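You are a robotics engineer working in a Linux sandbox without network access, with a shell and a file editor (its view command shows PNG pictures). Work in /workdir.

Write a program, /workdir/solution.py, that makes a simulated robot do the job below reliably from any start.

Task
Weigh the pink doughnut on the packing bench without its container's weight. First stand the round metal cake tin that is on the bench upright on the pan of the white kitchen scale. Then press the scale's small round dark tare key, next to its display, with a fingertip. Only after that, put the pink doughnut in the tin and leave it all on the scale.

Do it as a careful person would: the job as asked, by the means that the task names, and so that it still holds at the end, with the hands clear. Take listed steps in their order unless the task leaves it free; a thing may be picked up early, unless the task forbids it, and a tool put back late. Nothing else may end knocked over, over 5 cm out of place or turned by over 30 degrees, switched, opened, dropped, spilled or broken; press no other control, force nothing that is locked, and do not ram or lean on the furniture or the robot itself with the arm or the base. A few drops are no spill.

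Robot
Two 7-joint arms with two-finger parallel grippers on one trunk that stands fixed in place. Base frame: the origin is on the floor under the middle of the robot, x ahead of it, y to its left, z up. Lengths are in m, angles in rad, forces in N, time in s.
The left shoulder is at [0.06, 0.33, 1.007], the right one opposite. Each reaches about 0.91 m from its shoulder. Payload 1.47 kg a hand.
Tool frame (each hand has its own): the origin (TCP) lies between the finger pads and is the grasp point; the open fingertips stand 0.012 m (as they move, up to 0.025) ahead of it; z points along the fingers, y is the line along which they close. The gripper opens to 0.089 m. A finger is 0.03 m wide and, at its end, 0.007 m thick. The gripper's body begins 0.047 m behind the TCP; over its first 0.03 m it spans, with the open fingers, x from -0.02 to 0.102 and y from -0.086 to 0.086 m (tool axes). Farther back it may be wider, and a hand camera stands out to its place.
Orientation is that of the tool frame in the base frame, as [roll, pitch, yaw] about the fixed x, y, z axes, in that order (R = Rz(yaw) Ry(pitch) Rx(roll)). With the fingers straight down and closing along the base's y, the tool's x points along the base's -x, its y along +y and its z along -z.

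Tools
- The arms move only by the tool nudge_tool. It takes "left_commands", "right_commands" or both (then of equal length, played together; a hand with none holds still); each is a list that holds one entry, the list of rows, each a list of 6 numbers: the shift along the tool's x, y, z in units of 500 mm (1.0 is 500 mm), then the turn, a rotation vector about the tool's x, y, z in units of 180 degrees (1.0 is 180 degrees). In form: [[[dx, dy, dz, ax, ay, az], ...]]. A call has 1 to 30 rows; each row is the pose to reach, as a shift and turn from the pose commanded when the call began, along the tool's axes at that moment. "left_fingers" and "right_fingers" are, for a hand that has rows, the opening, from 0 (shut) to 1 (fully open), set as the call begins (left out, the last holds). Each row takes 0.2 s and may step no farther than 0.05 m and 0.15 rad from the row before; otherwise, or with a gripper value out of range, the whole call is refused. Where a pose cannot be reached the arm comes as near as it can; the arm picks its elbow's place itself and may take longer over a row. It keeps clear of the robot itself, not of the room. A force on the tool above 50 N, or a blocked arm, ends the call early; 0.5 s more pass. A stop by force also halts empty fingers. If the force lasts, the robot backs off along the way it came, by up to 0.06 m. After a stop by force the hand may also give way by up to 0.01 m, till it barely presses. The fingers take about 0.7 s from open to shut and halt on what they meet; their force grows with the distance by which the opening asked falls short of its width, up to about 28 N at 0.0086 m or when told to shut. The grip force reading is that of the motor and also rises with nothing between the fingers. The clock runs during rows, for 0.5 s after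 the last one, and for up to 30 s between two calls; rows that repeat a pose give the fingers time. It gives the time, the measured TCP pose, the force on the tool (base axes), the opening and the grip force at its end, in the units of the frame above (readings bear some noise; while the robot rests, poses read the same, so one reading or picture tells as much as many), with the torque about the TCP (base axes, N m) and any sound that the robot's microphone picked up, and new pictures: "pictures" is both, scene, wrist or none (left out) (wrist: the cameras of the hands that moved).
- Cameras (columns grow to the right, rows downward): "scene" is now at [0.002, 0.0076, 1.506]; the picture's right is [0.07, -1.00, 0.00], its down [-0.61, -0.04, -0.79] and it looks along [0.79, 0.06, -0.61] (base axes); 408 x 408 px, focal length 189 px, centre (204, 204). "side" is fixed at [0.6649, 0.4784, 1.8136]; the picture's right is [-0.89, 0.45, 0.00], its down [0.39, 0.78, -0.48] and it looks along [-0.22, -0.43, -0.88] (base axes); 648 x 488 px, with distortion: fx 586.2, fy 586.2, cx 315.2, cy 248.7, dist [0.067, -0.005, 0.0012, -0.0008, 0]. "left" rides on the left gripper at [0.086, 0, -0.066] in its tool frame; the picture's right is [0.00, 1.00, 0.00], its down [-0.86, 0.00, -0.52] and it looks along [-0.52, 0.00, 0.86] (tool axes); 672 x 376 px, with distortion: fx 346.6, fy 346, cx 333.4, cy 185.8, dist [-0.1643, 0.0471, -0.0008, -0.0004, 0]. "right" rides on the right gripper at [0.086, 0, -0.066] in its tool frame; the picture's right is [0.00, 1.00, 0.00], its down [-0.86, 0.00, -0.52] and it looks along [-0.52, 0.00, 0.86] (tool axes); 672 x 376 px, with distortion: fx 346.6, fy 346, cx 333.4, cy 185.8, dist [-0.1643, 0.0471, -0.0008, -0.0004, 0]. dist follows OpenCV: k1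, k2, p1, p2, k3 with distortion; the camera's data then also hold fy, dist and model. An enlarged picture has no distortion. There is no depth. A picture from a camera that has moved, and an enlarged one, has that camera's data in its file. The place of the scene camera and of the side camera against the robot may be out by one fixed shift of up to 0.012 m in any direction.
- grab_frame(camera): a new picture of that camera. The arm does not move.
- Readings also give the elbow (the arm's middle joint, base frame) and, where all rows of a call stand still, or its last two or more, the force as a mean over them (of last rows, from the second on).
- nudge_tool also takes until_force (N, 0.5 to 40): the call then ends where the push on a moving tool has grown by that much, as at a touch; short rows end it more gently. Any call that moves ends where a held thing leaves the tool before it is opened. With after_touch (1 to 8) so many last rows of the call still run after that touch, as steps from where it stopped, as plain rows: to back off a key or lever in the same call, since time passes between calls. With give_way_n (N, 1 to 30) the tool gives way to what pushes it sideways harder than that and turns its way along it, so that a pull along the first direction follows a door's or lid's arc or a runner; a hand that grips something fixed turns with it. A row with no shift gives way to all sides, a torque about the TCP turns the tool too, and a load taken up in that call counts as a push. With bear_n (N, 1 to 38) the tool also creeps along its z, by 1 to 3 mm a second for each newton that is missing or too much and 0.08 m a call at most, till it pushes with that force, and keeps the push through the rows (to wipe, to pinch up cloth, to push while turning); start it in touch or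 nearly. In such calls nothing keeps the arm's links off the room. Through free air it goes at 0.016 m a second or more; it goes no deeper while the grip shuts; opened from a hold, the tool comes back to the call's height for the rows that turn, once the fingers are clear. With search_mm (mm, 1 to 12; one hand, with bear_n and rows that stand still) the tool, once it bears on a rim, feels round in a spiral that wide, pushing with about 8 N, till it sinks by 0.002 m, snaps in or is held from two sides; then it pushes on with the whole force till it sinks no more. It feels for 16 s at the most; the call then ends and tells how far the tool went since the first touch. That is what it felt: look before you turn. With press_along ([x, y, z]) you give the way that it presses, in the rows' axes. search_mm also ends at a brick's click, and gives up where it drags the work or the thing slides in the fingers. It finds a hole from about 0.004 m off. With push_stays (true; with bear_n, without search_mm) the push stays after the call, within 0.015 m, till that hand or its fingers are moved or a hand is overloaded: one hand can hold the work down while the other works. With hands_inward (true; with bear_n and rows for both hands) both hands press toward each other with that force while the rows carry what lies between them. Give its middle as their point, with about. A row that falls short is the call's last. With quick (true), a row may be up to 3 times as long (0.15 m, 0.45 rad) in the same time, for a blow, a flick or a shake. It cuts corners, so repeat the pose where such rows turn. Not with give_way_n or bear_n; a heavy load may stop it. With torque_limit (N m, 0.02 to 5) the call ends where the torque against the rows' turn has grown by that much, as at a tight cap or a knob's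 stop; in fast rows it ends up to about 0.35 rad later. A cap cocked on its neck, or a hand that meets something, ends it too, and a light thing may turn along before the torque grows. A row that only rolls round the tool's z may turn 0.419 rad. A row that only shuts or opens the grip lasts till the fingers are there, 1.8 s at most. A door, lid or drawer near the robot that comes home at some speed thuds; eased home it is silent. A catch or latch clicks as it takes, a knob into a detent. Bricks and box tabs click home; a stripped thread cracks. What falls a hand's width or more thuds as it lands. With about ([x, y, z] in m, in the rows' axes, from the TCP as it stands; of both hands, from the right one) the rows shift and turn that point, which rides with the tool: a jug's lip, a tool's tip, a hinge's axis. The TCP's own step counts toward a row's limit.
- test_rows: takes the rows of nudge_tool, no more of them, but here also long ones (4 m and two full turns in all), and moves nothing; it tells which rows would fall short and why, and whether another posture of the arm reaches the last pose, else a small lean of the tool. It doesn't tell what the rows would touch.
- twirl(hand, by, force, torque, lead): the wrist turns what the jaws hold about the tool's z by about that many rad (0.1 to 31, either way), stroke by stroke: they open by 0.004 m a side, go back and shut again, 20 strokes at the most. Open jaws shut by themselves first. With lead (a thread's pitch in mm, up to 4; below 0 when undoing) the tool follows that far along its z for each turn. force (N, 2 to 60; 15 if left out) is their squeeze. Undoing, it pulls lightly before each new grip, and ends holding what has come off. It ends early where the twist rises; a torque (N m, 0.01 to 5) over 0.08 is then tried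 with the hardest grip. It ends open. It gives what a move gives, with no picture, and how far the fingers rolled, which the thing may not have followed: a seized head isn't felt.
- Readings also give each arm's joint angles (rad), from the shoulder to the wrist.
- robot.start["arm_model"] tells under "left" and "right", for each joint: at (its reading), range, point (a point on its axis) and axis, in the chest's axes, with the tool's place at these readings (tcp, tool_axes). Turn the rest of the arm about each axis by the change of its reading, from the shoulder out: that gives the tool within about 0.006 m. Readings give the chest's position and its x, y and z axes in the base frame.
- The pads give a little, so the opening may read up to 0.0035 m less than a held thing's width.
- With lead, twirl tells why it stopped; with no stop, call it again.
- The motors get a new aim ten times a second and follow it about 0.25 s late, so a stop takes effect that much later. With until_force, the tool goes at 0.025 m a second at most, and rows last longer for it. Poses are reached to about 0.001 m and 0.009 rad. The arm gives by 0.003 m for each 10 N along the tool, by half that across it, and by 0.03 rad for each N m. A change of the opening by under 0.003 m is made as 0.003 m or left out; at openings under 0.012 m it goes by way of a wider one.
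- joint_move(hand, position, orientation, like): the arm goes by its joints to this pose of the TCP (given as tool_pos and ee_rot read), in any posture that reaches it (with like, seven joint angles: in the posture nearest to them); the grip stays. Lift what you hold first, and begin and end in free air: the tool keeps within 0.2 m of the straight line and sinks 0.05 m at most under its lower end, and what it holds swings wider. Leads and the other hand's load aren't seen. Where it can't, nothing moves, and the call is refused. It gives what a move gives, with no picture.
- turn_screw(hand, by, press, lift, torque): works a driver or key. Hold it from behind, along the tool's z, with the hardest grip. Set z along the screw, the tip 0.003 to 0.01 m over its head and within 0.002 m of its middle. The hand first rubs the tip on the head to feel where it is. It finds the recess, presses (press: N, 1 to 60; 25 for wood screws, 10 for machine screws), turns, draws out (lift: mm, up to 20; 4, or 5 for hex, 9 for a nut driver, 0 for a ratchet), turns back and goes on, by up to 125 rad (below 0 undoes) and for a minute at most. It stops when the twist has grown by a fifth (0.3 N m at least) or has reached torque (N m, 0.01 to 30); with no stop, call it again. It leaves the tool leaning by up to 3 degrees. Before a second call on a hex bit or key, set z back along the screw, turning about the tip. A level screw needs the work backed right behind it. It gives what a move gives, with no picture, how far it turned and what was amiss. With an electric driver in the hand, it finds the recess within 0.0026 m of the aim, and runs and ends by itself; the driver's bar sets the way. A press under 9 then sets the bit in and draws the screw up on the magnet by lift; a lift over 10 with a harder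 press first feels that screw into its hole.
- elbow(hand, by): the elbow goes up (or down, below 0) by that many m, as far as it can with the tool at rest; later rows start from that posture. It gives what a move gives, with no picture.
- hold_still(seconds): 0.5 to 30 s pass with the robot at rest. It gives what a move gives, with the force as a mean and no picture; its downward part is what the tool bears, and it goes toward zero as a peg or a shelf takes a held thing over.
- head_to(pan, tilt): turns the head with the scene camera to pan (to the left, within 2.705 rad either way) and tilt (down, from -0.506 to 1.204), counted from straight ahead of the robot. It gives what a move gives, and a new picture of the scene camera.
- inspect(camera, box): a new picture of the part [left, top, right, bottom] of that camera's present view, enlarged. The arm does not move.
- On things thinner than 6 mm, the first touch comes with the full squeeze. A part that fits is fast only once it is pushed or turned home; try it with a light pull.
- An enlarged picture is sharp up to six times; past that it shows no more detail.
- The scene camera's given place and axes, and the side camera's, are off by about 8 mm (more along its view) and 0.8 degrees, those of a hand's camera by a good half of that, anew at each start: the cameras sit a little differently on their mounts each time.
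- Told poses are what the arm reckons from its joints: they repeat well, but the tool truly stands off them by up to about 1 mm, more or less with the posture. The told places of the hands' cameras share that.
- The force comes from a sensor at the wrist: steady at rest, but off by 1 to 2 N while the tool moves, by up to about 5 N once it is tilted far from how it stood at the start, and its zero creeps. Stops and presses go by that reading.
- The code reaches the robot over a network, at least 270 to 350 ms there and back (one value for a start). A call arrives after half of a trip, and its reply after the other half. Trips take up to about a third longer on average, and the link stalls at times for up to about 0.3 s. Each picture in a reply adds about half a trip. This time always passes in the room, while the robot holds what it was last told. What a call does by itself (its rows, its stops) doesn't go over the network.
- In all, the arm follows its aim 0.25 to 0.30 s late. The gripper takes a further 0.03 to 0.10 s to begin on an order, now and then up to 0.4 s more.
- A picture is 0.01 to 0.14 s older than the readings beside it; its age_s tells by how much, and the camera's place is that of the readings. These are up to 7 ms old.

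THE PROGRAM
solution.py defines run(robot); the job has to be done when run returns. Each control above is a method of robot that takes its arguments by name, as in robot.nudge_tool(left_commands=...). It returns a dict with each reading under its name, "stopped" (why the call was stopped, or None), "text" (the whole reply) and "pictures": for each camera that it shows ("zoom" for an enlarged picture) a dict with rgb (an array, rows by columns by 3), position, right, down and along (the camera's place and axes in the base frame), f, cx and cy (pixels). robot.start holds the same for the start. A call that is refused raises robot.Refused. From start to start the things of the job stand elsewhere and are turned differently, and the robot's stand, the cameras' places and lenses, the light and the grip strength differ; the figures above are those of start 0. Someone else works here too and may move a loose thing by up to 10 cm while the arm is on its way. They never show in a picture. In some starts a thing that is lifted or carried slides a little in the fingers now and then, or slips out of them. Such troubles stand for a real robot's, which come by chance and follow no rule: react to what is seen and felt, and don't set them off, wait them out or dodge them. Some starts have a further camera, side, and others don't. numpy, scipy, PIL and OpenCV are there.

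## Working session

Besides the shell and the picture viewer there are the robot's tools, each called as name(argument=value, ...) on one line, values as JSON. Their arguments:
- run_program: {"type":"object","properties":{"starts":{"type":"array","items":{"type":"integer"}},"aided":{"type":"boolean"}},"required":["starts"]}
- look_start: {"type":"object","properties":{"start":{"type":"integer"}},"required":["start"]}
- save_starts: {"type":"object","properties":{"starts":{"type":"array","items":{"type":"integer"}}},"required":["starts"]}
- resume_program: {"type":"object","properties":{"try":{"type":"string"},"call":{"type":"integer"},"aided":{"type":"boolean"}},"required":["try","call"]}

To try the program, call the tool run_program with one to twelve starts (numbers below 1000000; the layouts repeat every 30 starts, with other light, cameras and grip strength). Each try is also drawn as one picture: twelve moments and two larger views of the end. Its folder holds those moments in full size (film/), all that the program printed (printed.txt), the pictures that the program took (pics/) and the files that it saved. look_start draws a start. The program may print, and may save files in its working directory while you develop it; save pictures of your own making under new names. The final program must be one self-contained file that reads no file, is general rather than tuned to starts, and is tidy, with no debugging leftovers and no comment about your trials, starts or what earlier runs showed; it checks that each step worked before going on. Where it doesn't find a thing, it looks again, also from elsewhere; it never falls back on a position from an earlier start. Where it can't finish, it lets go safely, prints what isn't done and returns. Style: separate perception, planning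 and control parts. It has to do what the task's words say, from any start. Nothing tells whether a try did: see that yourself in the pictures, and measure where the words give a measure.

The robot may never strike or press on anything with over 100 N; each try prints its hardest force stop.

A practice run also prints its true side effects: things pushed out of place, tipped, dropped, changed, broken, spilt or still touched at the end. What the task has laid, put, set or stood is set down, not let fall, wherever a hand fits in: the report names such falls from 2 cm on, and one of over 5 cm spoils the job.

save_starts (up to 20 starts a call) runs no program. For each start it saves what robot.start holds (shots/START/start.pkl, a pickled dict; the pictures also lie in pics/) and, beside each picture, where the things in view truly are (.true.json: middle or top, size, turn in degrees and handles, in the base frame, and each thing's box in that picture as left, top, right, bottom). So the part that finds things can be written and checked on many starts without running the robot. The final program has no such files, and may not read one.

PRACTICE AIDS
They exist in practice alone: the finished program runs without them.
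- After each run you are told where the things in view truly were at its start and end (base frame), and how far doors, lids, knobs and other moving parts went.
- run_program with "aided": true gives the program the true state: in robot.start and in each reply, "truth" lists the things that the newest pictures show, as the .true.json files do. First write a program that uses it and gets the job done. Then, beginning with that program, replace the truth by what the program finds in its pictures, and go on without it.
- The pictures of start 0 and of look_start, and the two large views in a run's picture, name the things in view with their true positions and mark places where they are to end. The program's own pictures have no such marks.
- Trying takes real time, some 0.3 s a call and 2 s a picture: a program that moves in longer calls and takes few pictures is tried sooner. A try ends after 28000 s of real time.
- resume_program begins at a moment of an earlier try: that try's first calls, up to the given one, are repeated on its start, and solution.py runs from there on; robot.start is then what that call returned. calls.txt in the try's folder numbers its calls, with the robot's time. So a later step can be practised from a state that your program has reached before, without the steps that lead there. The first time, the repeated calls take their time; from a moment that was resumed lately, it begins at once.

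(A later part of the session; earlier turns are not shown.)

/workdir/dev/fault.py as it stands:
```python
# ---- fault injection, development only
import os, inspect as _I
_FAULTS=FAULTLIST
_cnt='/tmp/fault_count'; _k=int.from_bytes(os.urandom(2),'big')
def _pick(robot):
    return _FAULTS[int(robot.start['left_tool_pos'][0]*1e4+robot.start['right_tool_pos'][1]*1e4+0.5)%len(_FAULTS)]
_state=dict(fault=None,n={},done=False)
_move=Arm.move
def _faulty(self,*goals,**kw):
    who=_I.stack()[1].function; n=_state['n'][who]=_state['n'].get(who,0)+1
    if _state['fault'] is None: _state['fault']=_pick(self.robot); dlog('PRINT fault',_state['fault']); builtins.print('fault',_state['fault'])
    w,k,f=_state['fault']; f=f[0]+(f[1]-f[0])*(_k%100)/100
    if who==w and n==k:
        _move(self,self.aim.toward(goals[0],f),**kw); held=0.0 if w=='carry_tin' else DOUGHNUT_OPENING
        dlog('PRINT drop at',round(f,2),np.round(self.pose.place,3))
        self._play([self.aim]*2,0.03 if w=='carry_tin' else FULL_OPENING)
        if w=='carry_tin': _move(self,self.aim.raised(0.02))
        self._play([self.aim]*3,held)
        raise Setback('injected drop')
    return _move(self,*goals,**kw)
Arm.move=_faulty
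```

```bash
cd /workdir; cat src/a_head.py src/g_plan.py src/h_ctl.py
```

```text
"""Weigh the pink doughnut: stand the cake tin on the scale, tare, put the doughnut in.

The file has four parts: perception (pictures to places), planning (places to hand
poses), control (hand poses to robot calls) and the job, which ties them together.
Lengths are in m, angles in rad, forces in N, places in the base frame.
"""
from contextlib import suppress
from dataclasses import dataclass, replace
from itertools import product

import cv2
import numpy as np
from scipy.optimize import least_squares
from scipy.spatial import cKDTree
from scipy.spatial.transform import Rotation

# Shapes of the things of the job.
TIN_RADIUS = 0.069
TIN_INNER_RADIUS = 0.0665
TIN_HEIGHT = 0.080
DOUGHNUT_RING = 0.0280          # radius of the circle through the middle of the dough
DOUGHNUT_TUBE = 0.0168          # radius of the dough round that circle
DOUGHNUT_RADIUS = DOUGHNUT_RING + DOUGHNUT_TUBE
SCALE_HEIGHT = 0.018
KEY_HEIGHT = 0.021
KEY_RADIUS = 0.0088
# Places on the scale, as (ahead, to the left) of its key.
PAN_MIDDLE = (0.104, 0.055)
SCALE_MIDDLE, SCALE_HALF = (0.086, 0.055), (0.110, 0.085)
DISPLAY_MIDDLE, DISPLAY_HALF = (0.0, 0.055), (0.0115, 0.028)

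# The robot.
HANDS = ("left", "right")
FULL_OPENING = 0.0888
FINGER_HALF_WIDTH = 0.015
CAMERA_PLACE = np.array([0.086, 0.0, -0.066])      # in the tool frame
CAMERA_AXIS = np.array([-0.517, 0.0, 0.856])
CAMERA_TILT = 0.54                                 # the lean at which it looks straight down

UP = np.array([0.0, 0.0, 1.0])


class Setback(Exception):
    """A step did not work; the job looks at how things stand and tries again."""


class NotFound(Exception):
    """A thing was not to be seen from any of the places that were tried."""


@dataclass(frozen=True)
class Pose:
    """A place and the axes (as columns) of a tool frame."""
    place: np.ndarray
    axes: np.ndarray

    def shifted(self, shift):
        return Pose(self.place + shift, self.axes)

    def raised(self, height):
        return self.shifted(UP * height)

    def to_base(self, points):
        return self.place + np.asarray(points) @ self.axes.T

    def to_tool(self, points):
        return (np.asarray(points) - self.place) @ self.axes

    def turn_to(self, other):
        """The rotation vector, in this frame, that leads to the other's axes."""
        return Rotation.from_matrix(self.axes.T @ other.axes).as_rotvec()

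    def toward(self, other, share):
        turn = Rotation.from_rotvec(share * self.turn_to(other)).as_matrix()
        return Pose(self.place + share * (other.place - self.place), self.axes @ turn)


@dataclass(frozen=True)
class Scale:
    """The kitchen scale: the top of its tare key, and the way from its front to its back."""
    key: np.ndarray
    heading: float

    def point(self, ahead, left):
        """Points on the scale's top, given from the key."""
        ahead, left = (np.asarray(a, float)[..., None] for a in (ahead, left))
        return (self.key + UP * (SCALE_HEIGHT - KEY_HEIGHT)
                + ahead * direction(self.heading) + left * direction(self.heading + np.pi / 2))

    @property
    def pan(self):
        return self.point(*PAN_MIDDLE)

    def covers(self, points, margin=0.0):
        offset = np.asarray(points) - self.point(*SCALE_MIDDLE)
        ahead, left = (np.abs(offset @ direction(self.heading + a)) for a in (0, np.pi / 2))
        return (ahead < SCALE_HALF[0] + margin) & (left < SCALE_HALF[1] + margin)


def direction(heading):
    """Level unit vectors with these headings."""
    heading = np.asarray(heading, float)
    return np.stack([np.cos(heading), np.sin(heading), np.zeros_like(heading)], axis=-1)


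def circle(count):
    return direction(np.linspace(0, 2 * np.pi, count, endpoint=False))


def gap(a, b):
    """Distance seen from above."""
    return np.linalg.norm((np.asarray(a) - np.asarray(b))[..., :2], axis=-1)


def at_height(point, height):
    return np.array([point[0], point[1], height])


def hand_pose(place, heading, tilt):
    """Fingers down and leaning by tilt toward the heading, the camera on their far side."""
    axes = Rotation.from_euler("yz", [-tilt, heading]).as_matrix() @ np.diag([1.0, -1.0, -1.0])
    return Pose(np.array(place, float), axes)


def heading_and_tilt(pose):
    across = pose.axes[:, 1]
    return np.arctan2(across[0], -across[1]), np.arctan2(pose.axes[2, 0], -pose.axes[2, 2])


def fingertip_reach(opening):
    """How far the fingertips stand ahead of the TCP: they swing forward as they close."""
    swing = 0.035465 - (FULL_OPENING - opening) / 2
    return 0.012 + np.sqrt(0.055 ** 2 - swing ** 2) - np.sqrt(0.055 ** 2 - 0.035465 ** 2)


# -------------------------------------------------------------------------------- planning

TIN_GRIP_RADIUS = 0.0645        # from the tin's middle to the TCP, along the closing line
TIN_GRIP_DEPTH = 0.012          # of the TCP under the rim
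TIN_GRIP_BEHIND = 0.003         # shut fingers meet the wall a little ahead of the TCP
TIN_OPENING = 0.038
DOUGHNUT_OPENING = 0.074        # a squeeze of about 1 N: it holds, and leaves no dent
DOUGHNUT_IN_HAND = np.array([-0.002, 0.0, 0.009])
DOUGHNUT_DIP = 0.55             # its far edge is dipped so far, to reach the tin's floor
HEADING_CHOICES = (0.0, 0.15, -0.15, 0.3, -0.3, 0.5, -0.5, 0.75, -0.75, 1.0, -1.0)


def camera_on(point, distance, heading, tilt):
    """The hand with its camera looking at the point from this distance."""
    pose = hand_pose(point, heading, tilt)
    return pose.shifted(-pose.axes @ (CAMERA_PLACE + distance * CAMERA_AXIS))


class Reach:
    """Where an arm gets to, and the poses that suit it."""

    WRIST_BACK, WRIST_OFFSET, ARM_LENGTH = 0.2468, 0.076, 0.6489
    MARGIN = 0.008
    MOST_TILT = 1.15

    def __init__(self, shoulder):
        self.shoulder = shoulder
        self.outward = np.sign(shoulder[1])

    def heading(self, point):
        return np.arctan2(point[1] - self.shoulder[1], point[0] - self.shoulder[0])

    def allows(self, *poses):
        for pose in poses:
            x, y, z = pose.to_tool(self.shoulder)
            span = np.hypot(z + self.WRIST_BACK, np.hypot(x, y) - self.WRIST_OFFSET)
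            if span > self.ARM_LENGTH - self.MARGIN:
                return False
        return True

    def least_tilt(self, pose_at, start):
        """pose_at(tilt) for the least tilt from start on that is in reach, else for the most."""
        poses = [pose_at(tilt) for tilt in np.arange(start, max(self.MOST_TILT, start + 0.01), 0.02)]
        return next((pose for pose in poses if self.allows(pose)), poses[-1])

    def leaning(self, pose):
        """The pose, leaning as much further as it takes to get there."""
        heading, tilt = heading_and_tilt(pose)
        return self.least_tilt(lambda more: hand_pose(pose.place, heading, more), tilt)

    def looking_at(self, point, distance):
        """The camera at this distance from the point, as nearly over it as may be."""
        heading = self.heading(point)
        return self.least_tilt(lambda tilt: camera_on(point, distance, heading, tilt), CAMERA_TILT)

    def scanning(self, point, distance):
        """Three camera places for parallax; the last is the one to measure from."""
        front = self.looking_at(point + 0.035 * direction(self.heading(point)), distance)
        across = front.axes[:, 1]
        behind = front.shifted(-0.035 * np.cross(UP, across))
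        return [front.shifted(0.035 * across), front.shifted(-0.035 * across), behind]

    def perch(self, heading, tilt=0.85):
        """High over the room near the shoulder, the camera looking out over it."""
        return hand_pose(self.shoulder + 0.43 * direction(heading) + 0.21 * UP, heading, tilt)

    def parked(self):
        return self.perch(0.25 * self.outward, 0.7)


def box_points(x, y, z, spacing):
    """Points over the faces of a box with these (least, most) bounds."""
    ticks = [np.linspace(low, high, int(abs(high - low) / spacing) + 2) for low, high in (x, y, z)]
    grid = np.stack(np.meshgrid(*ticks, indexing="ij"), axis=-1)
    face = np.ones(grid.shape[:3], bool)
    face[1:-1, 1:-1, 1:-1] = False
    return grid[face]


def hand_points(opening):
    """Points over the fingers, the gripper with its camera and the wrist, in the tool frame."""
    inner, tip, half = opening / 2, fingertip_reach(opening), FINGER_HALF_WIDTH
    finger = np.vstack([box_points((-half, half), (inner, inner + 0.009), (tip - 0.04, tip), 0.005),
                        box_points((-0.02, 0.02), (inner, inner + 0.025), (-0.047, tip - 0.042), 0.008)])
    return np.vstack([finger, finger * (1, -1, 1),
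                      box_points((-0.02, 0.102), (-0.08, 0.08), (-0.077, -0.047), 0.012),
                      box_points((-0.04, 0.04), (-0.045, 0.045), (-0.2, -0.1), 0.015),
                      box_points((-0.11, 0.04), (-0.06, 0.06), (-0.28, -0.21), 0.015)])


class Clutter:
    """What stands on the bench, as upright columns under the points that were seen of it."""

    def __init__(self, tops, bench):
        self.tops = np.unique(np.round(np.reshape(tops, (-1, 3)) / 0.003), axis=0) * 0.003
        columns = [self.tops - UP * drop for drop in np.arange(0, 0.2, 0.005)]
        points = np.vstack(columns)
        self.tree = cKDTree(points[points[:, 2] > bench])

    def crowding(self, pose, points):
        """0 where the points keep a finger's breadth from everything, 1 where they touch."""
        distances, _ = self.tree.query(pose.to_base(points), distance_upper_bound=0.015)
        return max(0.0, 1 - distances.min() / 0.015) ** 2

    def highest(self, start, end, radius):
        """The highest top within radius of the straight way from start to end."""
        way = (end - start)[:2]
        share = np.clip((self.tops - start)[:, :2] @ way / max(way @ way, 1e-9), 0, 1)
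        ahead = (share > 0) & (gap(self.tops, start + share[:, None] * (end - start)) < radius)
        return self.tops[ahead, 2].max(initial=-np.inf)


def rim_points(tin):
    return tin + TIN_RADIUS * circle(120)


def scale_points(scale):
    (ahead, left), (long, wide) = SCALE_MIDDLE, SCALE_HALF
    grid = np.meshgrid(ahead + np.linspace(-long, long, 45), left + np.linspace(-wide, wide, 35))
    return scale.point(*grid).reshape(-1, 3)


@dataclass(frozen=True)
class Transfer:
    """The poses of the hand as it takes a thing up and sets it down elsewhere."""
    hover: Pose
    grasp: Pose
    lifted: Pose
    over: Pose
    release: Pose

    def poses(self):
        return [self.hover, self.grasp, self.lifted, self.over, self.release]


def rim_grasp(rim, heading, tilt, side):
    """The fingers astride the tin's wall, on the hand's right of its middle for side 1."""
    pose = hand_pose(rim - UP * TIN_GRIP_DEPTH - TIN_GRIP_BEHIND * direction(heading), heading, tilt)
    return pose.shifted(side * TIN_GRIP_RADIUS * pose.axes[:, 1])


def tin_transfers(reach, tin, place, clutter):
    """Ways to carry the tin level and low and stand it on the place, the best first."""
    goal = place + UP * TIN_HEIGHT
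    floor = max(tin[2] - TIN_HEIGHT + 0.025, place[2] + 0.027,
                clutter.highest(tin, place, TIN_RADIUS + 0.008) + 0.02)
    rim = min(floor, place[2] + 0.14) + TIN_HEIGHT
    hand = hand_points(TIN_OPENING)
    rated = []
    for side, turn, tilt in product((1, -1), HEADING_CHOICES, (0.5, 0.6, 0.7)):
        grasp = rim_grasp(tin, reach.heading(tin) + turn, tilt, side)
        release = rim_grasp(goal, reach.heading(goal), tilt, side)
        plan = Transfer(reach.leaning(grasp.raised(0.07)), grasp, grasp.raised(rim - tin[2]),
                        release.raised(rim - goal[2]), release)
        if reach.allows(*plan.poses()):
            crowding = max(clutter.crowding(pose, hand) for pose in (grasp, release))
            rated.append((5 * crowding + abs(turn) + 2 * tilt + 0.1 * (side == reach.outward), plan))
    return best_first(rated)


def doughnut_grasp(doughnut, heading, tilt):
    pose = hand_pose(doughnut, heading, tilt)
    return pose.shifted(-pose.axes @ DOUGHNUT_IN_HAND)


def fingertips_beside(doughnut, heading, tilt):
    """The open fingers on the bench beside the doughnut, and how they will swing as they close."""
    grasp = doughnut_grasp(doughnut, heading, tilt)
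    open_reach = fingertip_reach(FULL_OPENING)
    swing = grasp.axes[:, 2] * (fingertip_reach(DOUGHNUT_OPENING) - open_reach)
    lowest = FINGER_HALF_WIDTH * np.sin(tilt) + open_reach * np.cos(tilt)
    place = at_height(grasp.place + swing, doughnut[2] - DOUGHNUT_TUBE + lowest)
    return Pose(place, grasp.axes), swing


def into_tin(reach, tin):
    """The hand over the tin's middle and as deep in it as it fits, and the best tilt to grasp at."""
    heading = reach.heading(tin)
    over = reach.leaning(hand_pose(tin + UP * 0.06, heading, 0.0))
    inside = reach.least_tilt(
        lambda tilt: hand_pose(tin - UP * (0.030 - 0.02 * tilt), heading, tilt), 0.0)
    return over, inside, heading_and_tilt(inside)[1] + DOUGHNUT_DIP


def onto_bench(reach, place):
    """The hand over the doughnut's place and down on it, and the best tilt to grasp at."""
    down = reach.least_tilt(lambda tilt: doughnut_grasp(place, reach.heading(place), tilt), 0.5)
    return reach.leaning(down.raised(0.045)), down, heading_and_tilt(down)[1]


def doughnut_transfers(reach, doughnut, destination, clutter, tried):
    """Ways to bring the doughnut there, the best first; headings already tried come later."""
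    over, release, best_tilt = destination
    hand = hand_points(FULL_OPENING)
    rated = []
    for turn, more in product(HEADING_CHOICES, (-0.15, 0.0, 0.15)):
        heading = reach.heading(doughnut) + turn
        grasp = reach.least_tilt(lambda tilt: doughnut_grasp(doughnut, heading, tilt), best_tilt + more)
        lifted = reach.leaning(grasp.raised(max(over.place[2] - grasp.place[2], 0.03)))
        plan = Transfer(reach.leaning(grasp.raised(0.045)), grasp, lifted, over, release)
        if reach.allows(*plan.poses()):
            repeats = sum(abs(heading - other) < 0.1 for other in tried)
            misfit = abs(heading_and_tilt(grasp)[1] - best_tilt)
            rated.append((5 * clutter.crowding(grasp, hand) + abs(turn) + 3 * misfit + repeats, plan))
    return best_first(rated)


def key_press(key, heading, tilt):
    """The hand with the lowest edge of its shut fingertips on the key."""
    pose = hand_pose(key, heading, tilt)
    return pose.shifted(-pose.axes @ (-0.0137, 0.0, fingertip_reach(0.0) - 0.001))


def key_presses(reach, scale, clutter):
    """Ways to press the key that keep the hand off the tin, the best first."""
    hand = hand_points(0.0)
    rated = []
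    for turn, tilt in product(HEADING_CHOICES, (CAMERA_TILT, 0.75, 0.3, 0.0)):
        heading = reach.heading(scale.key) + turn
        press = key_press(scale.key, heading, tilt)
        if reach.allows(press, reach.leaning(press.raised(0.1))):
            askew = np.linalg.norm(direction(heading) - direction(scale.heading))
            rated.append((8 * clutter.crowding(press.raised(-0.003), hand) + abs(turn) + 0.5 * askew
                          + abs(tilt - CAMERA_TILT), press))
    return best_first(rated)


def best_first(rated):
    return [plan for _, plan in sorted(rated, key=lambda pair: pair[0])]


# --------------------------------------------------------------------------------- control

class Arm:
    """One arm with its gripper and its camera."""

    def __init__(self, robot, name):
        self.robot, self.name = robot, name
        self.model = robot.start["arm_model"][name]
        chest = Pose(np.array(robot.start["chest position"]), np.array(robot.start["chest axes"]).T)
        self.reach = Reach(chest.to_base(self.model["point"][0]))
        self.mount = Mount()
        self._note(robot.start)
        self.aim = self.pose        # the commanded pose, from which a call's rows count

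    def _note(self, reply):
        if self.name + "_tool_pos" in reply:
            axes = Rotation.from_euler("xyz", reply[self.name + "_ee_rot"]).as_matrix()
            self.pose = Pose(np.array(reply[self.name + "_tool_pos"]), axes)
            self.opening = reply[self.name + "_gripper_width"]
            self.joints = reply[self.name + "_joint angles"]
        return reply

    def _rows(self, poses):
        return [[float(value) for value in (*self.aim.to_tool(pose.place) / 0.5,
                                            *self.aim.turn_to(pose) / np.pi)] for pose in poses]

    def _steps(self, goals, stride):
        steps, start = [], self.aim
        for goal in goals:
            count = int(max(np.linalg.norm(goal.place - start.place) / stride,
                            np.linalg.norm(start.turn_to(goal)) / min(0.14, 3.5 * stride))) + 1
            steps += [start.toward(goal, (k + 1) / count) for k in range(count)]
            start = goal
        return steps

    def _play(self, steps, opening=None, **options):
        """Sends the steps as one call and keeps the aim in step with where the hand got to."""
        options[self.name + "_commands"] = [self._rows(steps)]
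        if opening is not None:
            options[self.name + "_fingers"] = float(min(opening / FULL_OPENING, 1.0))
        try:
            reply = self._note(self.robot.nudge_tool(**options))
        except self.robot.Refused as refusal:
            raise Setback(f"the {self.name} arm refused a move: {refusal}") from refusal
        arrived = not reply["stopped"] and self._is_at(steps[-1], 0.004, 0.025)
        self.aim = steps[-1].toward(self.pose, 0.5) if arrived else self.pose
        return reply

    def _is_at(self, pose, distance, angle):
        return (np.linalg.norm(pose.place - self.pose.place) < distance
                and np.linalg.norm(pose.turn_to(self.pose)) < angle)

    def can_follow(self, poses):
        """Whether the arm, by its own reckoning, gets through these poses."""
        try:
            reply = self.robot.test_rows(**{self.name + "_commands": [self._rows(poses)]})
        except self.robot.Refused:
            return False
        return not reply.get(self.name + " hand would fall short")

    def move(self, *goals, opening=None, stride=0.04):
        """Through free air, along straight lines from goal to goal."""
        steps = self._steps(goals, stride)
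        for first in range(0, len(steps), 30):
            part = steps[first:first + 30]
            reply = self._play(part, opening)
            if reply["stopped"]:
                raise Setback(f"the {self.name} arm was stopped: {reply['stopped']}")
            if not self._is_at(part[-1], 0.015, 0.08):
                raise Setback(f"the {self.name} arm did not get where it was sent")

    def settle(self, goal):
        """Takes out what is left of the way to a goal that has to be met closely."""
        if not self._is_at(goal, 0.0008, 0.015):
            self.move(self.aim.shifted(goal.place - self.pose.place))

    def feel(self, goal, force, stride=0.003):
        """Creeps toward the goal; returns whether something stopped the hand on the way."""
        steps = self._steps([goal], max(stride, np.linalg.norm(goal.place - self.aim.place) / 29))
        return bool(self._play(steps[:30], until_force=force)["stopped"])

    def lower_to_contact(self, pose, force, beyond):
        """Feels down to the pose and a bit beyond; returns how far over it the hand stopped.

        A stop that comes early counts only once it has come twice at the same height.
        """
        last = np.inf
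        for _ in range(3):
            self.feel(pose.raised(-beyond), force)
            height = self.pose.place[2] - pose.place[2]
            if height < 0.004 or abs(height - last) < 0.002:
                break
            last = height
            self.move(self.aim.raised(0.003))
        return self.pose.place[2] - pose.place[2]

    def set_fingers(self, opening):
        self._play([self.aim] * 3, opening)

    def let_go(self, opening):
        """Opens the fingers so far and draws them up and away."""
        self.set_fingers(opening)
        way = [self.reach.leaning(self.aim.raised(height)) for height in (0.035, 0.07)]
        self.move(*way, stride=0.02)

    def turn_camera_outward(self):
        """Rolls the hand till its camera is on the far side, the way that unwinds the wrist."""
        wanted = self.aim.axes.T @ direction(self.reach.heading(self.aim.place))
        sense = np.sign(np.dot(self.model["axis"][6], self.model["tool_axes"][2]))
        rolls = np.arctan2(wanted[1], wanted[0]) + 2 * np.pi * np.array([-1, 0, 1])
        roll = rolls[np.abs(self.joints[6] + sense * rolls).argmin()]
        start = self.aim
        for half in np.array_split(np.linspace(0, roll, 2 + int(abs(roll) / 0.35) + 1)[1:], 2):
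            self._play([Pose(start.place, start.axes @ Rotation.from_euler("z", angle).as_matrix())
                        for angle in half], FULL_OPENING)

    def look(self, empty=True):
        """A view from the hand's camera, which learns its mounting from open, empty fingers."""
        picture = self._note(self.robot.grab_frame(camera=self.name))["pictures"][self.name]
        if empty and self.opening > FULL_OPENING - 0.0003:
            self.mount.learn(picture, self.pose)
        return View(picture, self.mount, self.pose, self.opening)


class Head:
    """The scene camera, kept on one spot to see whether the scale stays where it is."""

    def __init__(self, robot):
        self.robot = robot
        self.camera = Camera(robot.start["pictures"]["scene"])

    def turn_to(self, point):
        way = point - self.camera.origin
        tilt = np.clip(np.arctan2(-way[2], np.hypot(*way[:2])), -0.5, 1.2)
        reply = self.robot.head_to(pan=float(np.arctan2(way[1], way[0])), tilt=float(tilt))
        self.camera = Camera(reply["pictures"]["scene"])

    def look_closely(self, point):
        half = 0.2 / self.camera.pixel_size(point)
        middle = np.clip(self.camera.project(point), half, 2 * self.camera.centre - half)
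        box = [int(value) for value in (*(middle - half), *(middle + half))]
        return View(self.robot.inspect(camera="scene", box=box)["pictures"]["zoom"])
```

```bash
cd /workdir; cat src/b_view.py src/c_mount.py src/d_ring.py src/e_scale.py src/f_stereo.py
```

```text
# ------------------------------------------------------------------------------ perception

class Camera:
    """A camera at one place: maps between pixels and the base frame."""

    def __init__(self, picture):
        self.origin = np.array(picture["position"], float)
        self.axes = np.array([picture["right"], picture["down"], picture["along"]], float).T
        self.focal = np.array([picture["f"], picture.get("fy", picture["f"])])
        self.centre = np.array([picture["cx"], picture["cy"]])
        self.lens = np.array(picture.get("dist", np.zeros(5)), float)

    def _distort(self, flat):
        k1, k2, p1, p2, k3 = self.lens
        x, y = flat[..., 0], flat[..., 1]
        r2 = x * x + y * y
        gain = 1 + r2 * (k1 + r2 * (k2 + r2 * k3))
        return np.stack([x * gain + 2 * p1 * x * y + p2 * (r2 + 2 * x * x),
                         y * gain + 2 * p2 * x * y + p1 * (r2 + 2 * y * y)], axis=-1)

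    def project(self, points):
        local = (np.asarray(points) - self.origin) @ self.axes
        flat = local[..., :2] / np.maximum(local[..., 2:], 1e-3)
        return self.centre + self.focal * self._distort(np.clip(flat, -3, 3))

    def slopes(self, pixels):
        """The pixels' rays, scaled to go down by 1; those near level are cut short."""
        seen = (np.asarray(pixels, float) - self.centre) / self.focal
        flat = seen.copy()
        for _ in range(8):
            flat += seen - self._distort(flat)
        rays = np.concatenate([flat, np.ones_like(flat[..., :1])], axis=-1) @ self.axes.T
        return rays / np.maximum(-rays[..., 2:], 0.2)

    def pixel_size(self, point):
        return np.linalg.norm(point - self.origin) / self.focal[0]


class View(Camera):
    """A picture as layers in which the bench's ordinary white is 1, whatever the light."""

    def __init__(self, picture, mount=None, hand=None, opening=FULL_OPENING):
        super().__init__(picture)
        if mount is not None:
            self.origin, self.axes = mount.correct(self, hand)
        self.rgb = picture["rgb"]
        self.hidden = np.zeros(self.rgb.shape[:2], np.uint8)
        if hand is not None:
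            self._hide_fingers(hand, opening)
        red, green, blue = cv2.split(self._balanced())
        self.light = (red + green + blue) / 3
        self.blush = red - green
        self.redness = np.log(red / green)
        self.blueness = np.log(blue / green)

    def _balanced(self):
        rgb = cv2.GaussianBlur(self.rgb.astype(np.float32), (0, 0), 0.7) + 4
        pixels = rgb[::3, ::3].reshape(-1, 3)
        least = pixels.min(axis=1)
        bright = pixels[least >= np.median(least)]
        unclipped = bright[bright.max(axis=1) < 254]
        bright = unclipped if len(unclipped) > 0.2 * len(bright) else bright
        cast = np.median(bright / bright.mean(axis=1, keepdims=True), axis=0)
        return rgb / (cast * np.median(bright.mean(axis=1)))

    def _hide_fingers(self, hand, opening):
        tip = fingertip_reach(opening)
        for side in (-1, 1):
            for back, front, inner, outer, half in ((0.045, -0.001, -0.001, 0.011, 0.016),
                                                    (0.065, 0.043, -0.001, 0.026, 0.019)):
                corners = [(x, side * (opening / 2 + y), tip - z)
                           for x in (-half, half) for y in (inner, outer) for z in (back, front)]
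                pixels = self.project(hand.to_base(corners)).round().astype(np.int32)
                cv2.fillConvexPoly(self.hidden, cv2.convexHull(pixels), 1)

    def sample(self, layer, points):
        """The layer's values at these points, NaN where they are out of sight."""
        pixels = self.project(points).astype(np.float32)
        shown = np.where(self.hidden > 0, np.nan, layer).astype(np.float32)
        grid = pixels.reshape(-1, pixels.shape[-2], 2)
        values = cv2.remap(shown, grid, None, cv2.INTER_LINEAR,
                           borderMode=cv2.BORDER_CONSTANT, borderValue=np.nan)
        return values.reshape(pixels.shape[:-1])

    def share(self, mask, points):
        """Of those points that are in sight, the share that lies in the mask."""
        values = self.sample(mask, points)
        return np.nansum(values) / max(np.isfinite(values).sum(), 1)

    def ground_grid(self, height, cell, reach=0.65):
        """A level grid of points at this height under the part of the room in view."""
        rows, columns = self.hidden.shape
        border = [(u, v) for u in (0, columns / 2, columns) for v in (0, rows / 2, rows)]
        hits = self.origin + self.slopes(border) * (self.origin[2] - height)
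        low = np.maximum(hits.min(axis=0), hits[4] - reach)
        high = np.minimum(hits.max(axis=0), hits[4] + reach)
        x, y = np.meshgrid(np.arange(low[0], high[0], cell), np.arange(low[1], high[1], cell))
        return np.stack([x, y, np.full_like(x, height)], axis=-1)


class Mount:
    """How a hand's camera truly sits, learnt from where it sees the open fingers."""

    # Straight parts of a finger's outline: two ends and the way out of the finger. They are
    # in the tool frame, with y counted outward from the pad.
    EDGES = np.array([[(0.0137, 0.0043, 0.0120), (0.0137, 0.0068, 0.0120), (1, 0, 0)],
                      [(0.0100, 0.0000, 0.0099), (-0.0090, 0.0000, 0.0099), (0, 0, 1)],
                      [(-0.0137, 0.0000, 0.0060), (-0.0137, 0.0000, -0.0100), (-1, 0, 0)],
                      [(0.0150, 0.0082, 0.0090), (0.0150, 0.0082, -0.0020), (0, 1, 0)],
                      [(0.0150, 0.0094, -0.0080), (0.0150, 0.0094, -0.0200), (0, 1, 0)]])

    def __init__(self):
        self.error = np.zeros(4)    # a shift in the tool frame, and a roll about the line of sight
        self.brightest = 0.0        # over all pictures: only the fingers stay dark in it

    def correct(self, camera, hand):
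        roll = Rotation.from_rotvec(self.error[3] * camera.axes[:, 2]).as_matrix()
        return camera.origin + hand.axes @ self.error[:3], roll @ camera.axes

    def learn(self, picture, hand):
        """Takes in one more picture with the fingers fully open and empty."""
        view = View(picture)
        self.brightest = np.maximum(self.brightest, view.light)
        share = np.linspace(0, 1, 8)[:, None, None]
        points = (self.EDGES[:, 0] * (1 - share) + self.EDGES[:, 1] * share).reshape(-1, 3)
        points = points + (0, FULL_OPENING / 2, 0)
        beyond = points + 0.001 * np.tile(self.EDGES[:, 2], (len(share), 1))
        points, beyond = (hand.to_base(np.vstack([p, p * (1, -1, 1)])) for p in (points, beyond))

        def pixels(error):
            roll = Rotation.from_rotvec(error[3] * view.axes[:, 2]).as_matrix()
            return view.project(view.origin + (points - hand.axes @ error[:3] - view.origin) @ roll)

        outline = view.project(points).reshape(2, len(share), -1, 2)
        along = np.gradient(outline, axis=1).reshape(-1, 2)
        normals = along[:, ::-1] * (1, -1) / np.linalg.norm(along, axis=1, keepdims=True)
        normals *= np.sign(np.sum(normals * (view.project(beyond) - view.project(points)), 1))[:, None]

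        steps = np.arange(-0.018, 0.0181, 0.0015)
        shifts = np.stack(np.meshgrid(steps[3:-3], steps[3:-3], steps[::2]), -1).reshape(-1, 3)
        shifts = shifts @ view.axes.T
        tried = view.project(points - shifts[:, None])
        contrast = self._read(tried + 4 * normals) - self._read(tried - 4 * normals)
        error = np.append(shifts[np.clip(contrast, -0.3, 0.3).mean(1).argmax()] @ hand.axes, 0)
        for reach in (8, 4, 3):
            offsets = np.arange(-reach, reach + 1.0)
            start = pixels(error)
            profiles = self._read(start[:, None] + offsets[:, None] * normals[:, None])
            found, rise = strongest_fall(-profiles, offsets)
            clear = rise > 0.15
            if clear.mean() < 0.5:
                return
            error = least_squares(lambda e: (np.sum((pixels(e) - start) * normals, 1) - found)[clear],
                                  error, loss="cauchy", f_scale=reach / 6, x_scale=0.001).x
        self.error = error

    def _read(self, pixels):
        return cv2.remap(self.brightest, pixels.astype(np.float32), None, cv2.INTER_LINEAR,
                         borderMode=cv2.BORDER_REPLICATE)


@dataclass(frozen=True)
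class Ring:
    """A level round outline: a circle, or a torus with this tube radius round the circle."""
    centre: np.ndarray
    radius: float
    tube: float = 0.0
    support: float = 0.0        # the share of the whole outline that was found as an edge

    def outline_radius(self, slopes, outward):
        """How far out the outline seems to lie, for rays that pass it with these slopes."""
        return self.radius + self.tube * np.sqrt(1 + np.sum(slopes * outward, axis=-1) ** 2)

    def misses(self, origin, slopes):
        """By how much the rays with these slopes pass outside the outline."""
        offset = origin + slopes * (origin[2] - self.centre[2]) - self.centre
        distance = np.maximum(np.linalg.norm(offset, axis=-1), 1e-6)
        return distance - self.outline_radius(slopes, offset / distance[:, None])


def strongest_fall(profiles, offsets):
    """For each profile, the offset at which it falls most steeply, and the fall around there."""
    falls = np.nan_to_num(profiles[:, :-2] - profiles[:, 2:], nan=-np.inf)
    rows, best = np.arange(len(falls)), np.clip(falls.argmax(axis=1), 1, falls.shape[1] - 2)
    before, peak, after = (falls[rows, best + k] for k in (-1, 0, 1))
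    found = np.isfinite(before + after) & (peak >= before) & (peak >= after)
    before, peak, after = (np.where(found, value, 0.0) for value in (before, peak, after))
    between = 0.5 * (after - before) / np.maximum(2 * peak - before - after, 1e-9)
    return offsets[best + 1] + between * (offsets[1] - offsets[0]), before + peak + after


def edge_rays(view, layer, ring, span, least_fall, count):
    """Rays through the edge within span of the ring's outline, where the layer falls outward."""
    outward = circle(count)
    slopes = ring.centre + ring.radius * outward - view.origin
    radii = ring.outline_radius(slopes / -slopes[:, 2:], outward)
    pixel = view.pixel_size(ring.centre)
    steps = max(int(span / pixel), 2) + 2
    offsets = np.arange(-steps, steps + 1) * pixel
    points = ring.centre + (radii[:, None] + offsets)[..., None] * outward[:, None]
    found, fall = strongest_fall(view.sample(layer, points), offsets)
    edges = (ring.centre + (radii + found)[:, None] * outward)[fall > least_fall] - view.origin
    return edges / -edges[:, 2:]


def fit_ring(view, layer, ring, span, least_fall, free_height=True, count=90):
    """The ring, moved onto the edges near it; its known size tells how high it lies."""
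    pixel = view.pixel_size(ring.centre)

    def moved(shift):
        return replace(ring, centre=ring.centre + np.pad(shift, (0, 3 - len(shift))))

    for reach in (span, span / 2, span / 4):
        slopes = edge_rays(view, layer, ring, reach, least_fall, count)
        if len(slopes) < count / 6:
            return replace(ring, support=0.0)
        fit = least_squares(lambda shift: moved(shift).misses(view.origin, slopes),
                            np.zeros(3 if free_height else 2),
                            loss="cauchy", f_scale=max(pixel, reach / 5))
        ring = moved(fit.x)
        if ring.centre[2] > view.origin[2] - 0.05:
            return replace(ring, support=0.0)
    on_outline = np.abs(fit.fun) < max(1.5 * pixel, 0.03 * (ring.radius + ring.tube))
    return replace(ring, support=on_outline.sum() / count)


def ring_guesses(view, mask, radius, tube):
    """Rings of the given size whose outlines would explain the edges of the mask's blobs."""
    mask = cv2.morphologyEx((mask & (view.hidden == 0)).astype(np.uint8), cv2.MORPH_OPEN,
                            np.ones((3, 3), np.uint8))
    blind = cv2.dilate(view.hidden, np.ones((5, 5), np.uint8),
                       borderType=cv2.BORDER_CONSTANT, borderValue=1)
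    contours, _ = cv2.findContours(mask, cv2.RETR_EXTERNAL, cv2.CHAIN_APPROX_NONE)
    chance = np.random.default_rng(0)
    for contour in sorted(contours, key=cv2.contourArea, reverse=True)[:6]:
        pixels = contour[:, 0]
        pixels = pixels[blind[pixels[:, 1], pixels[:, 0]] == 0]
        if len(pixels) < 50:
            continue
        points = view.slopes(pixels)[:, :2]
        for _ in range(2):
            picks = points[chance.integers(len(points), size=(300, 3))]
            system = np.concatenate([2 * picks, np.ones((300, 3, 1))], axis=2)
            middles = (np.linalg.pinv(system) @ np.sum(picks ** 2, axis=2)[..., None])[:, :2, 0]
            sizes = np.linalg.norm(picks[:, 0] - middles, axis=1)[:, None]
            near = np.abs(np.linalg.norm(points - middles[:, None], axis=2) - sizes) < 0.006
            near &= (sizes > (radius + tube) / 1.0) & (sizes < (radius + tube) / 0.07)
            best = near.sum(axis=1).argmax()
            if near[best].sum() < 40:
                break
            depth = (radius + tube) / sizes[best, 0]
            yield Ring(view.origin + depth * np.append(middles[best], -1), radius, tube)
            points = points[~near[best]]
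            if len(points) < 100:
                break


def disc(centre, radii):
    return centre + np.asarray(radii)[:, None, None] * circle(36)


def pink_mask(view):
    return ((view.redness > 0.2) & (view.redness < 0.8) & (view.light > 0.35)
            & (view.blueness > -0.04) & (view.blueness < view.redness))


def dough_mask(view):
    """The golden brown of the doughnut's underside."""
    return (view.redness > 0.2) & (view.redness < 0.8) & (view.light > 0.35) & (view.blueness < -0.42)


def fit_rim(view, centre, span, free_height=True):
    """The inner edge of the tin's rim, where its dark inside ends."""
    darkness = -np.sqrt(np.minimum(view.light, 0.8))
    return fit_ring(view, darkness, Ring(centre, TIN_INNER_RADIUS), span, 0.2, free_height)


def find_tin(view, low, high):
    """The middle of the tin's rim, if that lies between these heights: a dark brown disc."""
    dark = (view.light < 0.2) | (view.light < 0.4) & (view.redness > 0.2)
    inside = dark | (view.redness > 0.15)
    found = []
    for guess in ring_guesses(view, dark, TIN_INNER_RADIUS, 0.0):
        if not low - 0.04 < guess.centre[2] < high + 0.04:
            continue
        rim = fit_rim(view, guess.centre, 0.006)
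        if (rim.support > 0.3 and low < rim.centre[2] < high
                and view.share(dark, disc(rim.centre, [0.057, 0.061])) > 0.7
                and view.share(inside, disc(rim.centre, [0.01, 0.025, 0.04, 0.05])) > 0.85):
            found.append(rim)
    return max(found, key=lambda ring: ring.support).centre if found else None


def find_doughnut(view, low, high, upside_down=False):
    """The middle of the pink doughnut, if that lies between these heights."""
    colour = dough_mask(view) if upside_down else pink_mask(view)
    found = []
    for guess in ring_guesses(view, colour, DOUGHNUT_RING, DOUGHNUT_TUBE):
        if not low - 0.08 < guess.centre[2] < high + 0.08:
            continue
        ring = fit_ring(view, view.blush, guess, 0.006, 0.15)
        top = ring.centre + UP * 0.8 * DOUGHNUT_TUBE
        if upside_down:     # unlike a cookie it has no specks, and unlike a roll it has a hole
            alike = (view.share(colour, disc(top, [0.020, 0.024, 0.030, 0.035])) > 0.94
                     and view.share(colour, disc(ring.centre, [0.002, 0.005])) < 0.5)
        else:
            alike = view.share(colour & (view.light > 0.45), disc(top, [0.024, 0.030])) > 0.7
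        if alike and ring.support > 0.3 and low < ring.centre[2] < high:
            found.append(ring)
    return max(found, key=lambda ring: ring.support).centre if found else None


def shows_doughnut_inside(view, rim):
    """Whether the doughnut, whichever way it lies, is seen through the tin's opening."""
    opening = disc(rim, np.arange(0.005, 0.06, 0.005))
    return view.share(pink_mask(view) | dough_mask(view), opening) > 0.08


def held_doughnut(view, hand):
    """The pixels of the doughnut, if it is near enough to fill the gap between the fingers."""
    baked = (view.redness > 0.2) & (view.light > 0.22) & (np.abs(view.blueness + 0.26) > 0.16)
    across = hand.to_base(list(product((0.005, 0.012), (-0.028, -0.022, 0.022, 0.028), (0.0,))))
    if view.share(baked, across) < 0.7:
        return None
    body = cv2.morphologyEx(baked.astype(np.uint8), cv2.MORPH_OPEN, np.ones((15, 15)))
    return cv2.dilate(body, np.ones((13, 13)))


def walled_in(view, hand, rim):
    """Whether the tin's dark inside shows on both sides of a hand that has gone into it."""
    heading, _ = heading_and_tilt(hand)
    walls = [[rim + TIN_INNER_RADIUS * direction(heading + side * angle) - UP * depth
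              for angle in (1.1, 1.3, 1.5) for depth in (0.015, 0.025, 0.035)] for side in (-1, 1)]
    return all(view.share(view.light < 0.4, wall) > 0.6 for wall in walls)

def panel_points(margin, count=9):
    """(ahead, left) of points round the display's border, this far outside it."""
    along = np.linspace(-1, 1, count)
    half_ahead, half_left = DISPLAY_HALF[0] + margin, DISPLAY_HALF[1] + margin
    ahead = np.r_[np.full(count, half_ahead), np.full(count, -half_ahead),
                  np.tile(0.6 * DISPLAY_HALF[0] * along[::2], 2)]
    left = np.r_[np.tile(0.9 * DISPLAY_HALF[1] * along, 2),
                 np.repeat([half_left, -half_left], len(along[::2]))]
    return DISPLAY_MIDDLE[0] + ahead, DISPLAY_MIDDLE[1] + left


def round_panel(view, layer, key, headings, margin):
    """The layer's values round the display, for each of the headings the scale might have."""
    points = [Scale(key, heading).point(*panel_points(margin)) for heading in headings]
    return view.sample(layer, np.array(points))


def key_guesses(view, height):
    """Dark dots of the key's size on a white ground, the likeliest first."""
    cell = 0.0015
    grid = view.ground_grid(height, cell)
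    light = np.nan_to_num(view.sample(np.minimum(view.light, 1.0), grid), nan=0.3)
    distance = cell * np.hypot(*np.mgrid[-9:10, -9:10])
    dot = (distance < KEY_RADIUS - 0.001).astype(np.float32)
    collar = ((distance > KEY_RADIUS + 0.002) & (distance < KEY_RADIUS + 0.004)).astype(np.uint8)
    contrast = cv2.erode(light, collar) - cv2.filter2D(light, -1, dot / dot.sum())
    peaks = (contrast == cv2.dilate(contrast, np.ones((9, 9), np.uint8))) & (contrast > 0.1)
    return grid[peaks][np.argsort(-contrast[peaks])[:12]]


def find_scale(view, bench):
    """The scale, by its round dark key with the grey-green display beside it."""
    green = cv2.GaussianBlur(np.minimum(-view.redness, -view.blueness), (0, 0), 1.0)
    best, best_score = None, 0.02
    for key in key_guesses(view, bench + KEY_HEIGHT):
        rim = fit_ring(view, -view.light, Ring(key, KEY_RADIUS), 0.002, 0.2, False, count=36)
        if rim.support < 0.7:
            continue
        headings = np.radians(np.arange(0, 360, 3))
        inner, outer = (round_panel(view, green, rim.centre, headings, m) for m in (-0.003, 0.004))
        lit = round_panel(view, view.light, rim.centre, headings, 0.004) > 0.55
        scores = np.nan_to_num(np.clip(inner - outer, -0.08, 0.08) * lit).mean(axis=1)
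        if scores.max() > best_score:
            best, best_score = Scale(rim.centre, headings[scores.argmax()]), scores.max()
    if best is None:
        return None
    headings = best.heading + np.radians(np.arange(-6, 6.1, 0.25))
    inner, outer = (round_panel(view, view.light, best.key, headings, m) for m in (-0.001, 0.001))
    sharpness = np.nan_to_num(np.clip(outer - inner, -0.25, 0.25)).mean(axis=1)
    weights = np.maximum(sharpness - 0.7 * sharpness.max(), 1e-9)
    return replace(best, heading=float(np.average(headings, weights=weights)))


def shows_zero(view, scale):
    """Whether the display reads '0 g', a lone hollow digit; None where it cannot be read."""
    cell = 0.0004
    left, ahead = np.meshgrid(-np.arange(-0.026, 0.026, cell), -np.arange(-0.009, 0.009, cell))
    panel = view.sample(view.light, scale.point(DISPLAY_MIDDLE[0] + ahead, DISPLAY_MIDDLE[1] + left))
    if not np.isfinite(panel).all():
        return None
    ink, ground = np.percentile(panel, [3, 75])
    if ink > 0.75 * ground:
        return None
    written = panel < (ink + ground) / 2
    columns = np.flatnonzero(written.sum(axis=0) > 3)
    if len(columns) < 4 or np.ptp(columns) * cell > 0.032:
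        return False
    digit = panel[:, columns[0]:columns[0] + int(0.009 / cell)]
    rows = np.flatnonzero((digit < (ink + ground) / 2).any(axis=1))
    waist = digit[rows[0] + len(rows) // 3:rows[-1] - len(rows) // 3 + 1]
    sides = [part.min(axis=1).max() for part in np.array_split(waist, 2, axis=1)]
    return bool(waist[:, waist.shape[1] // 2].min() > max(sides))



def standing_points(views, bench):
    """Points on the edges of whatever stands on the bench, by the parallax between the views."""
    first = views[0]
    depth = first.origin[2] - bench
    cell = 1.3 * depth / first.focal[0]
    grid = first.ground_grid(bench, cell, reach=depth)
    shades = [np.log(view.light + 0.15) for view in views]
    reference, *others = [view.sample(shade - cv2.GaussianBlur(shade, (0, 0), 3.0), grid)
                          for view, shade in zip(views, shades)]
    strength = cv2.blur(np.nan_to_num(np.abs(reference)), (5, 5))
    slope_x, slope_y = (np.nan_to_num(1000 * cv2.Sobel(first.sample(shades[0], grid), -1, *order))
                        .astype(np.int16) for order in ((1, 0), (0, 1)))
    edges = (cv2.Canny(slope_x, slope_y, 180, 300, L2gradient=True) > 0) & (strength > 0.015)

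    def cost(height):
        """How badly the views agree at the edges, if these lie at this height."""
        total, seen = 0.05 * strength, 0.05
        for view, other in zip(views[1:], others):
            near = first.origin + (grid[0, 0] - first.origin) * (first.origin[2] - height) / depth
            stretch = (view.origin[2] - bench) / (view.origin[2] - height)
            shift = (view.origin + stretch * (near - view.origin) - grid[0, 0]) / cell
            zoom = stretch * (first.origin[2] - height) / depth
            moved = cv2.warpAffine(other, np.array([[zoom, 0, shift[0]], [0, zoom, shift[1]]]),
                                   grid.shape[1::-1], flags=cv2.INTER_LINEAR | cv2.WARP_INVERSE_MAP,
                                   borderValue=np.nan)
            misfit = np.abs(moved - reference)
            known = np.isfinite(misfit)
            total = total + cv2.blur(np.where(known, misfit, 0), (5, 5))
            seen = seen + cv2.blur(known.astype(np.float32), (5, 5))
        return (total / seen)[edges], seen[edges]

    stride = cell / max(gap(view.origin, first.origin) for view in views)
    parallaxes = stride * np.arange(-int(0.95 / stride), int(0.9 / stride))
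    costs, seen = np.transpose([cost(bench + depth * p / (1 + p)) for p in parallaxes], (1, 2, 0))
    rows, best = np.arange(len(costs)), np.clip(costs.argmin(axis=1), 1, len(parallaxes) - 2)
    before, least, after = (costs[rows, best + k] for k in (-1, 0, 1))
    elsewhere = np.abs(np.arange(len(parallaxes)) - best[:, None]) > 2
    sure = ((least < 0.45 * strength[edges]) & (seen[rows, best] > 1.8)
            & (least < 0.65 * np.where(elsewhere, costs, np.inf).min(axis=1)))
    between = 0.5 * (before - after) / np.maximum(before + after - 2 * least, 1e-9)
    parallax = parallaxes[best] + stride * np.clip(between, -0.5, 0.5)
    points = first.origin + (grid[edges] - first.origin) / (1 + parallax[:, None])
    points = points[sure & (points[:, 2] > bench + 0.009)]
    if len(points) == 0:
        return points
    return points[cKDTree(points).query_ball_point(points, 0.007, return_length=True) >= 6]
```

```bash
cd /workdir; cat dev/build.sh dev/buildf.sh; ls dev runs | head -150; cat dev/debug*.py 2>/dev/null | head -120
```

```text
#!/bin/sh
cd /workdir; cat src/*.py | cat -s | python -c "
import sys,re
s=sys.stdin.read()
s=re.sub(r'\n+(?=(class |def |@dataclass|# -----))','\n\n\n',s)
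s=re.sub(r'(@dataclass.*)\n\n\n',r'\1\n',s)
s=re.sub(r'(# -----.*)\n\n\n',r'\1\n\n',s)
sys.stdout.write(s)" > solution.py
[ "$1" = debug ] && cat dev/debug.py >> solution.py
python -m py_compile solution.py; wc -l solution.py
#!/bin/sh
cd /workdir; dev/build.sh debug; sed "s/FAULTLIST/$1/" dev/fault.py >> solution.py; python -m py_compile solution.py
dev:
brief.py
build.sh
buildf.sh
data.py
debug.py
e1.py
e2.py
e3.py
e4.py
e5.py
e6.py
e7.py
e8.py
ev.py
fault.py
grips.py
k1.py
kin.py
lib0.py
lib1.py
m_left.png
m_scene.png
m_side.png
mont.py
mounts.pkl
s1.py
show.py
sub.py
summ.py
t.png
t1.py
t10.py
t11.py
t12.py
t2.png
t2.py
t3.py
t4.py
t5.py
t6.py
t7.py
t8.py
t9.py
ta.png
tile.py

runs:
003_start0
004_start0
005_start0
006_start0
007_start0
008_start0
009_start0
010_start0
011_start0
011_start12
011_start13
012_start0
012_start13
012_start42
013_start0
013_start13
013_start2
014_start1
014_start10
014_start11
014_start3
014_start4
014_start5
014_start6
014_start7
014_start8
014_start9
015_start1
016_start10
016_start12
016_start13
016_start14
016_start15
016_start16
016_start17
016_start18
016_start19
016_start20
016_start21
016_start3
017_start22
017_start23
017_start24
017_start25
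017_start26
017_start27
017_start28
017_start29
017_start30
017_start31
017_start32
017_start33
018_start101
018_start1013
018_start205
018_start306
018_start407
018_start43
018_start508
018_start609
018_start710
018_start72
018_start811
018_start912
019_start0
019_start1
019_start12
019_start13
019_start2
019_start3
019_start4
019_start5
020_start0
020_start12
020_start13
020_start20
020_start4
020_start5


# ---- development only
import pickle, builtins, time as _time
_LOG=open('log.txt','w')
def dlog(*a): builtins.print(*a,file=_LOG,flush=True)
class _Spy:
    def __init__(s,r): s.r=r; s.start=r.start; s.Refused=r.Refused; s.n=0; s.truth={}; s.last=dict(r.start); s.job=None; s.seen={}
    def __getattr__(s,name):
        import inspect as I
        def call(**kw):
            who=[f.function for f in I.stack()[1:7] if not f.function.startswith(('_','<')) and f.function not in('run','call')]
            try: rep=getattr(s.r,name)(**kw)
            except Exception as e: dlog('EXC',name,e); raise
            s.n+=1; s.last.update({k:v for k,v in rep.items() if k!='pictures'})
            for t in rep.get('truth') or []:
                if t['name']=='doughnut' and abs(t['centre'][2]-0.87)<0.0005 and 'doughnut' in s.truth and gap(t['centre'],s.truth['doughnut']['centre'])>0.15: continue
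                s.truth[t['name']]=t
            h='left' if 'left_commands' in kw else 'right'
            if name=='nudge_tool':
                a=s.job.arms[HANDS.index(h)]
                dlog(s.n,rep['time_s'],h[0],'<'.join(who[:3]),len(kw[h+'_commands'][0]),rep[h+'_tool_pos'],'F',rep[h+'_contact_force'],'w',rep[h+'_gripper_width'],(rep['stopped'] or '')[:200],rep.get('heard') or '',[f'{k}:{v}' for k,v in rep.items() if 'reach' in k or 'short' in k] or '')
            elif name=='test_rows': dlog(s.n,'test',{k:v for k,v in rep.items() if 'short' in k or 'posture' in k or 'lean' in k})
            for cam,pic in (rep.get('pictures') or {}).items():
                f=f'{s.n:03d}_{who[1] if len(who)>1 else who[0]}'; dlog(s.n,'pic',f)
                pickle.dump(dict(pic=pic,last={k:v for k,v in s.last.items() if k not in('pictures','arm_model')},truth=s.truth),open(f+'.pkl','wb'))
                for k in('round cake tin','doughnut','kitchen scale'):
                    if k in s.truth:
                        t=s.truth[k]; v=(t['centre'],t.get('tilt'),t.get('yaw'),t.get('top_z'))
                        if s.seen.get(k)!=v: dlog('   ##',k,v)
                        s.seen[k]=v
            return rep
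        return call
def _wrap(name):
    f=globals()[name]
    def g(*a,**k):
        r=f(*a,**k); v=r
        if isinstance(r,Ring): v=(np.round(r.centre,4),round(r.support,2))
        elif isinstance(r,Scale): v=(np.round(r.key,4),round(np.degrees(r.heading),1))
        elif isinstance(r,np.ndarray): v=np.round(r,4) if r.size<5 else r.shape
        elif isinstance(r,list): v=[np.round(heading_and_tilt(getattr(p,'grasp',p)),2) for p in r[:2]]
        import inspect as I
        if I.stack()[1].function!='find_tin': dlog('   ',name,v)
        return r
    globals()[name]=g
for _n in('find_tin','find_doughnut','find_scale','shows_zero','fit_rim','held_doughnut','walled_in','shows_doughnut_inside','tin_transfers','doughnut_transfers','key_presses'): _wrap(_n)
def print(*a): dlog('PRINT',*a); builtins.print(*a)
def run(robot):
    spy=_Spy(robot); spy.job=Weighing(spy); spy.job.run(); dlog('bench',spy.job.bench)
```

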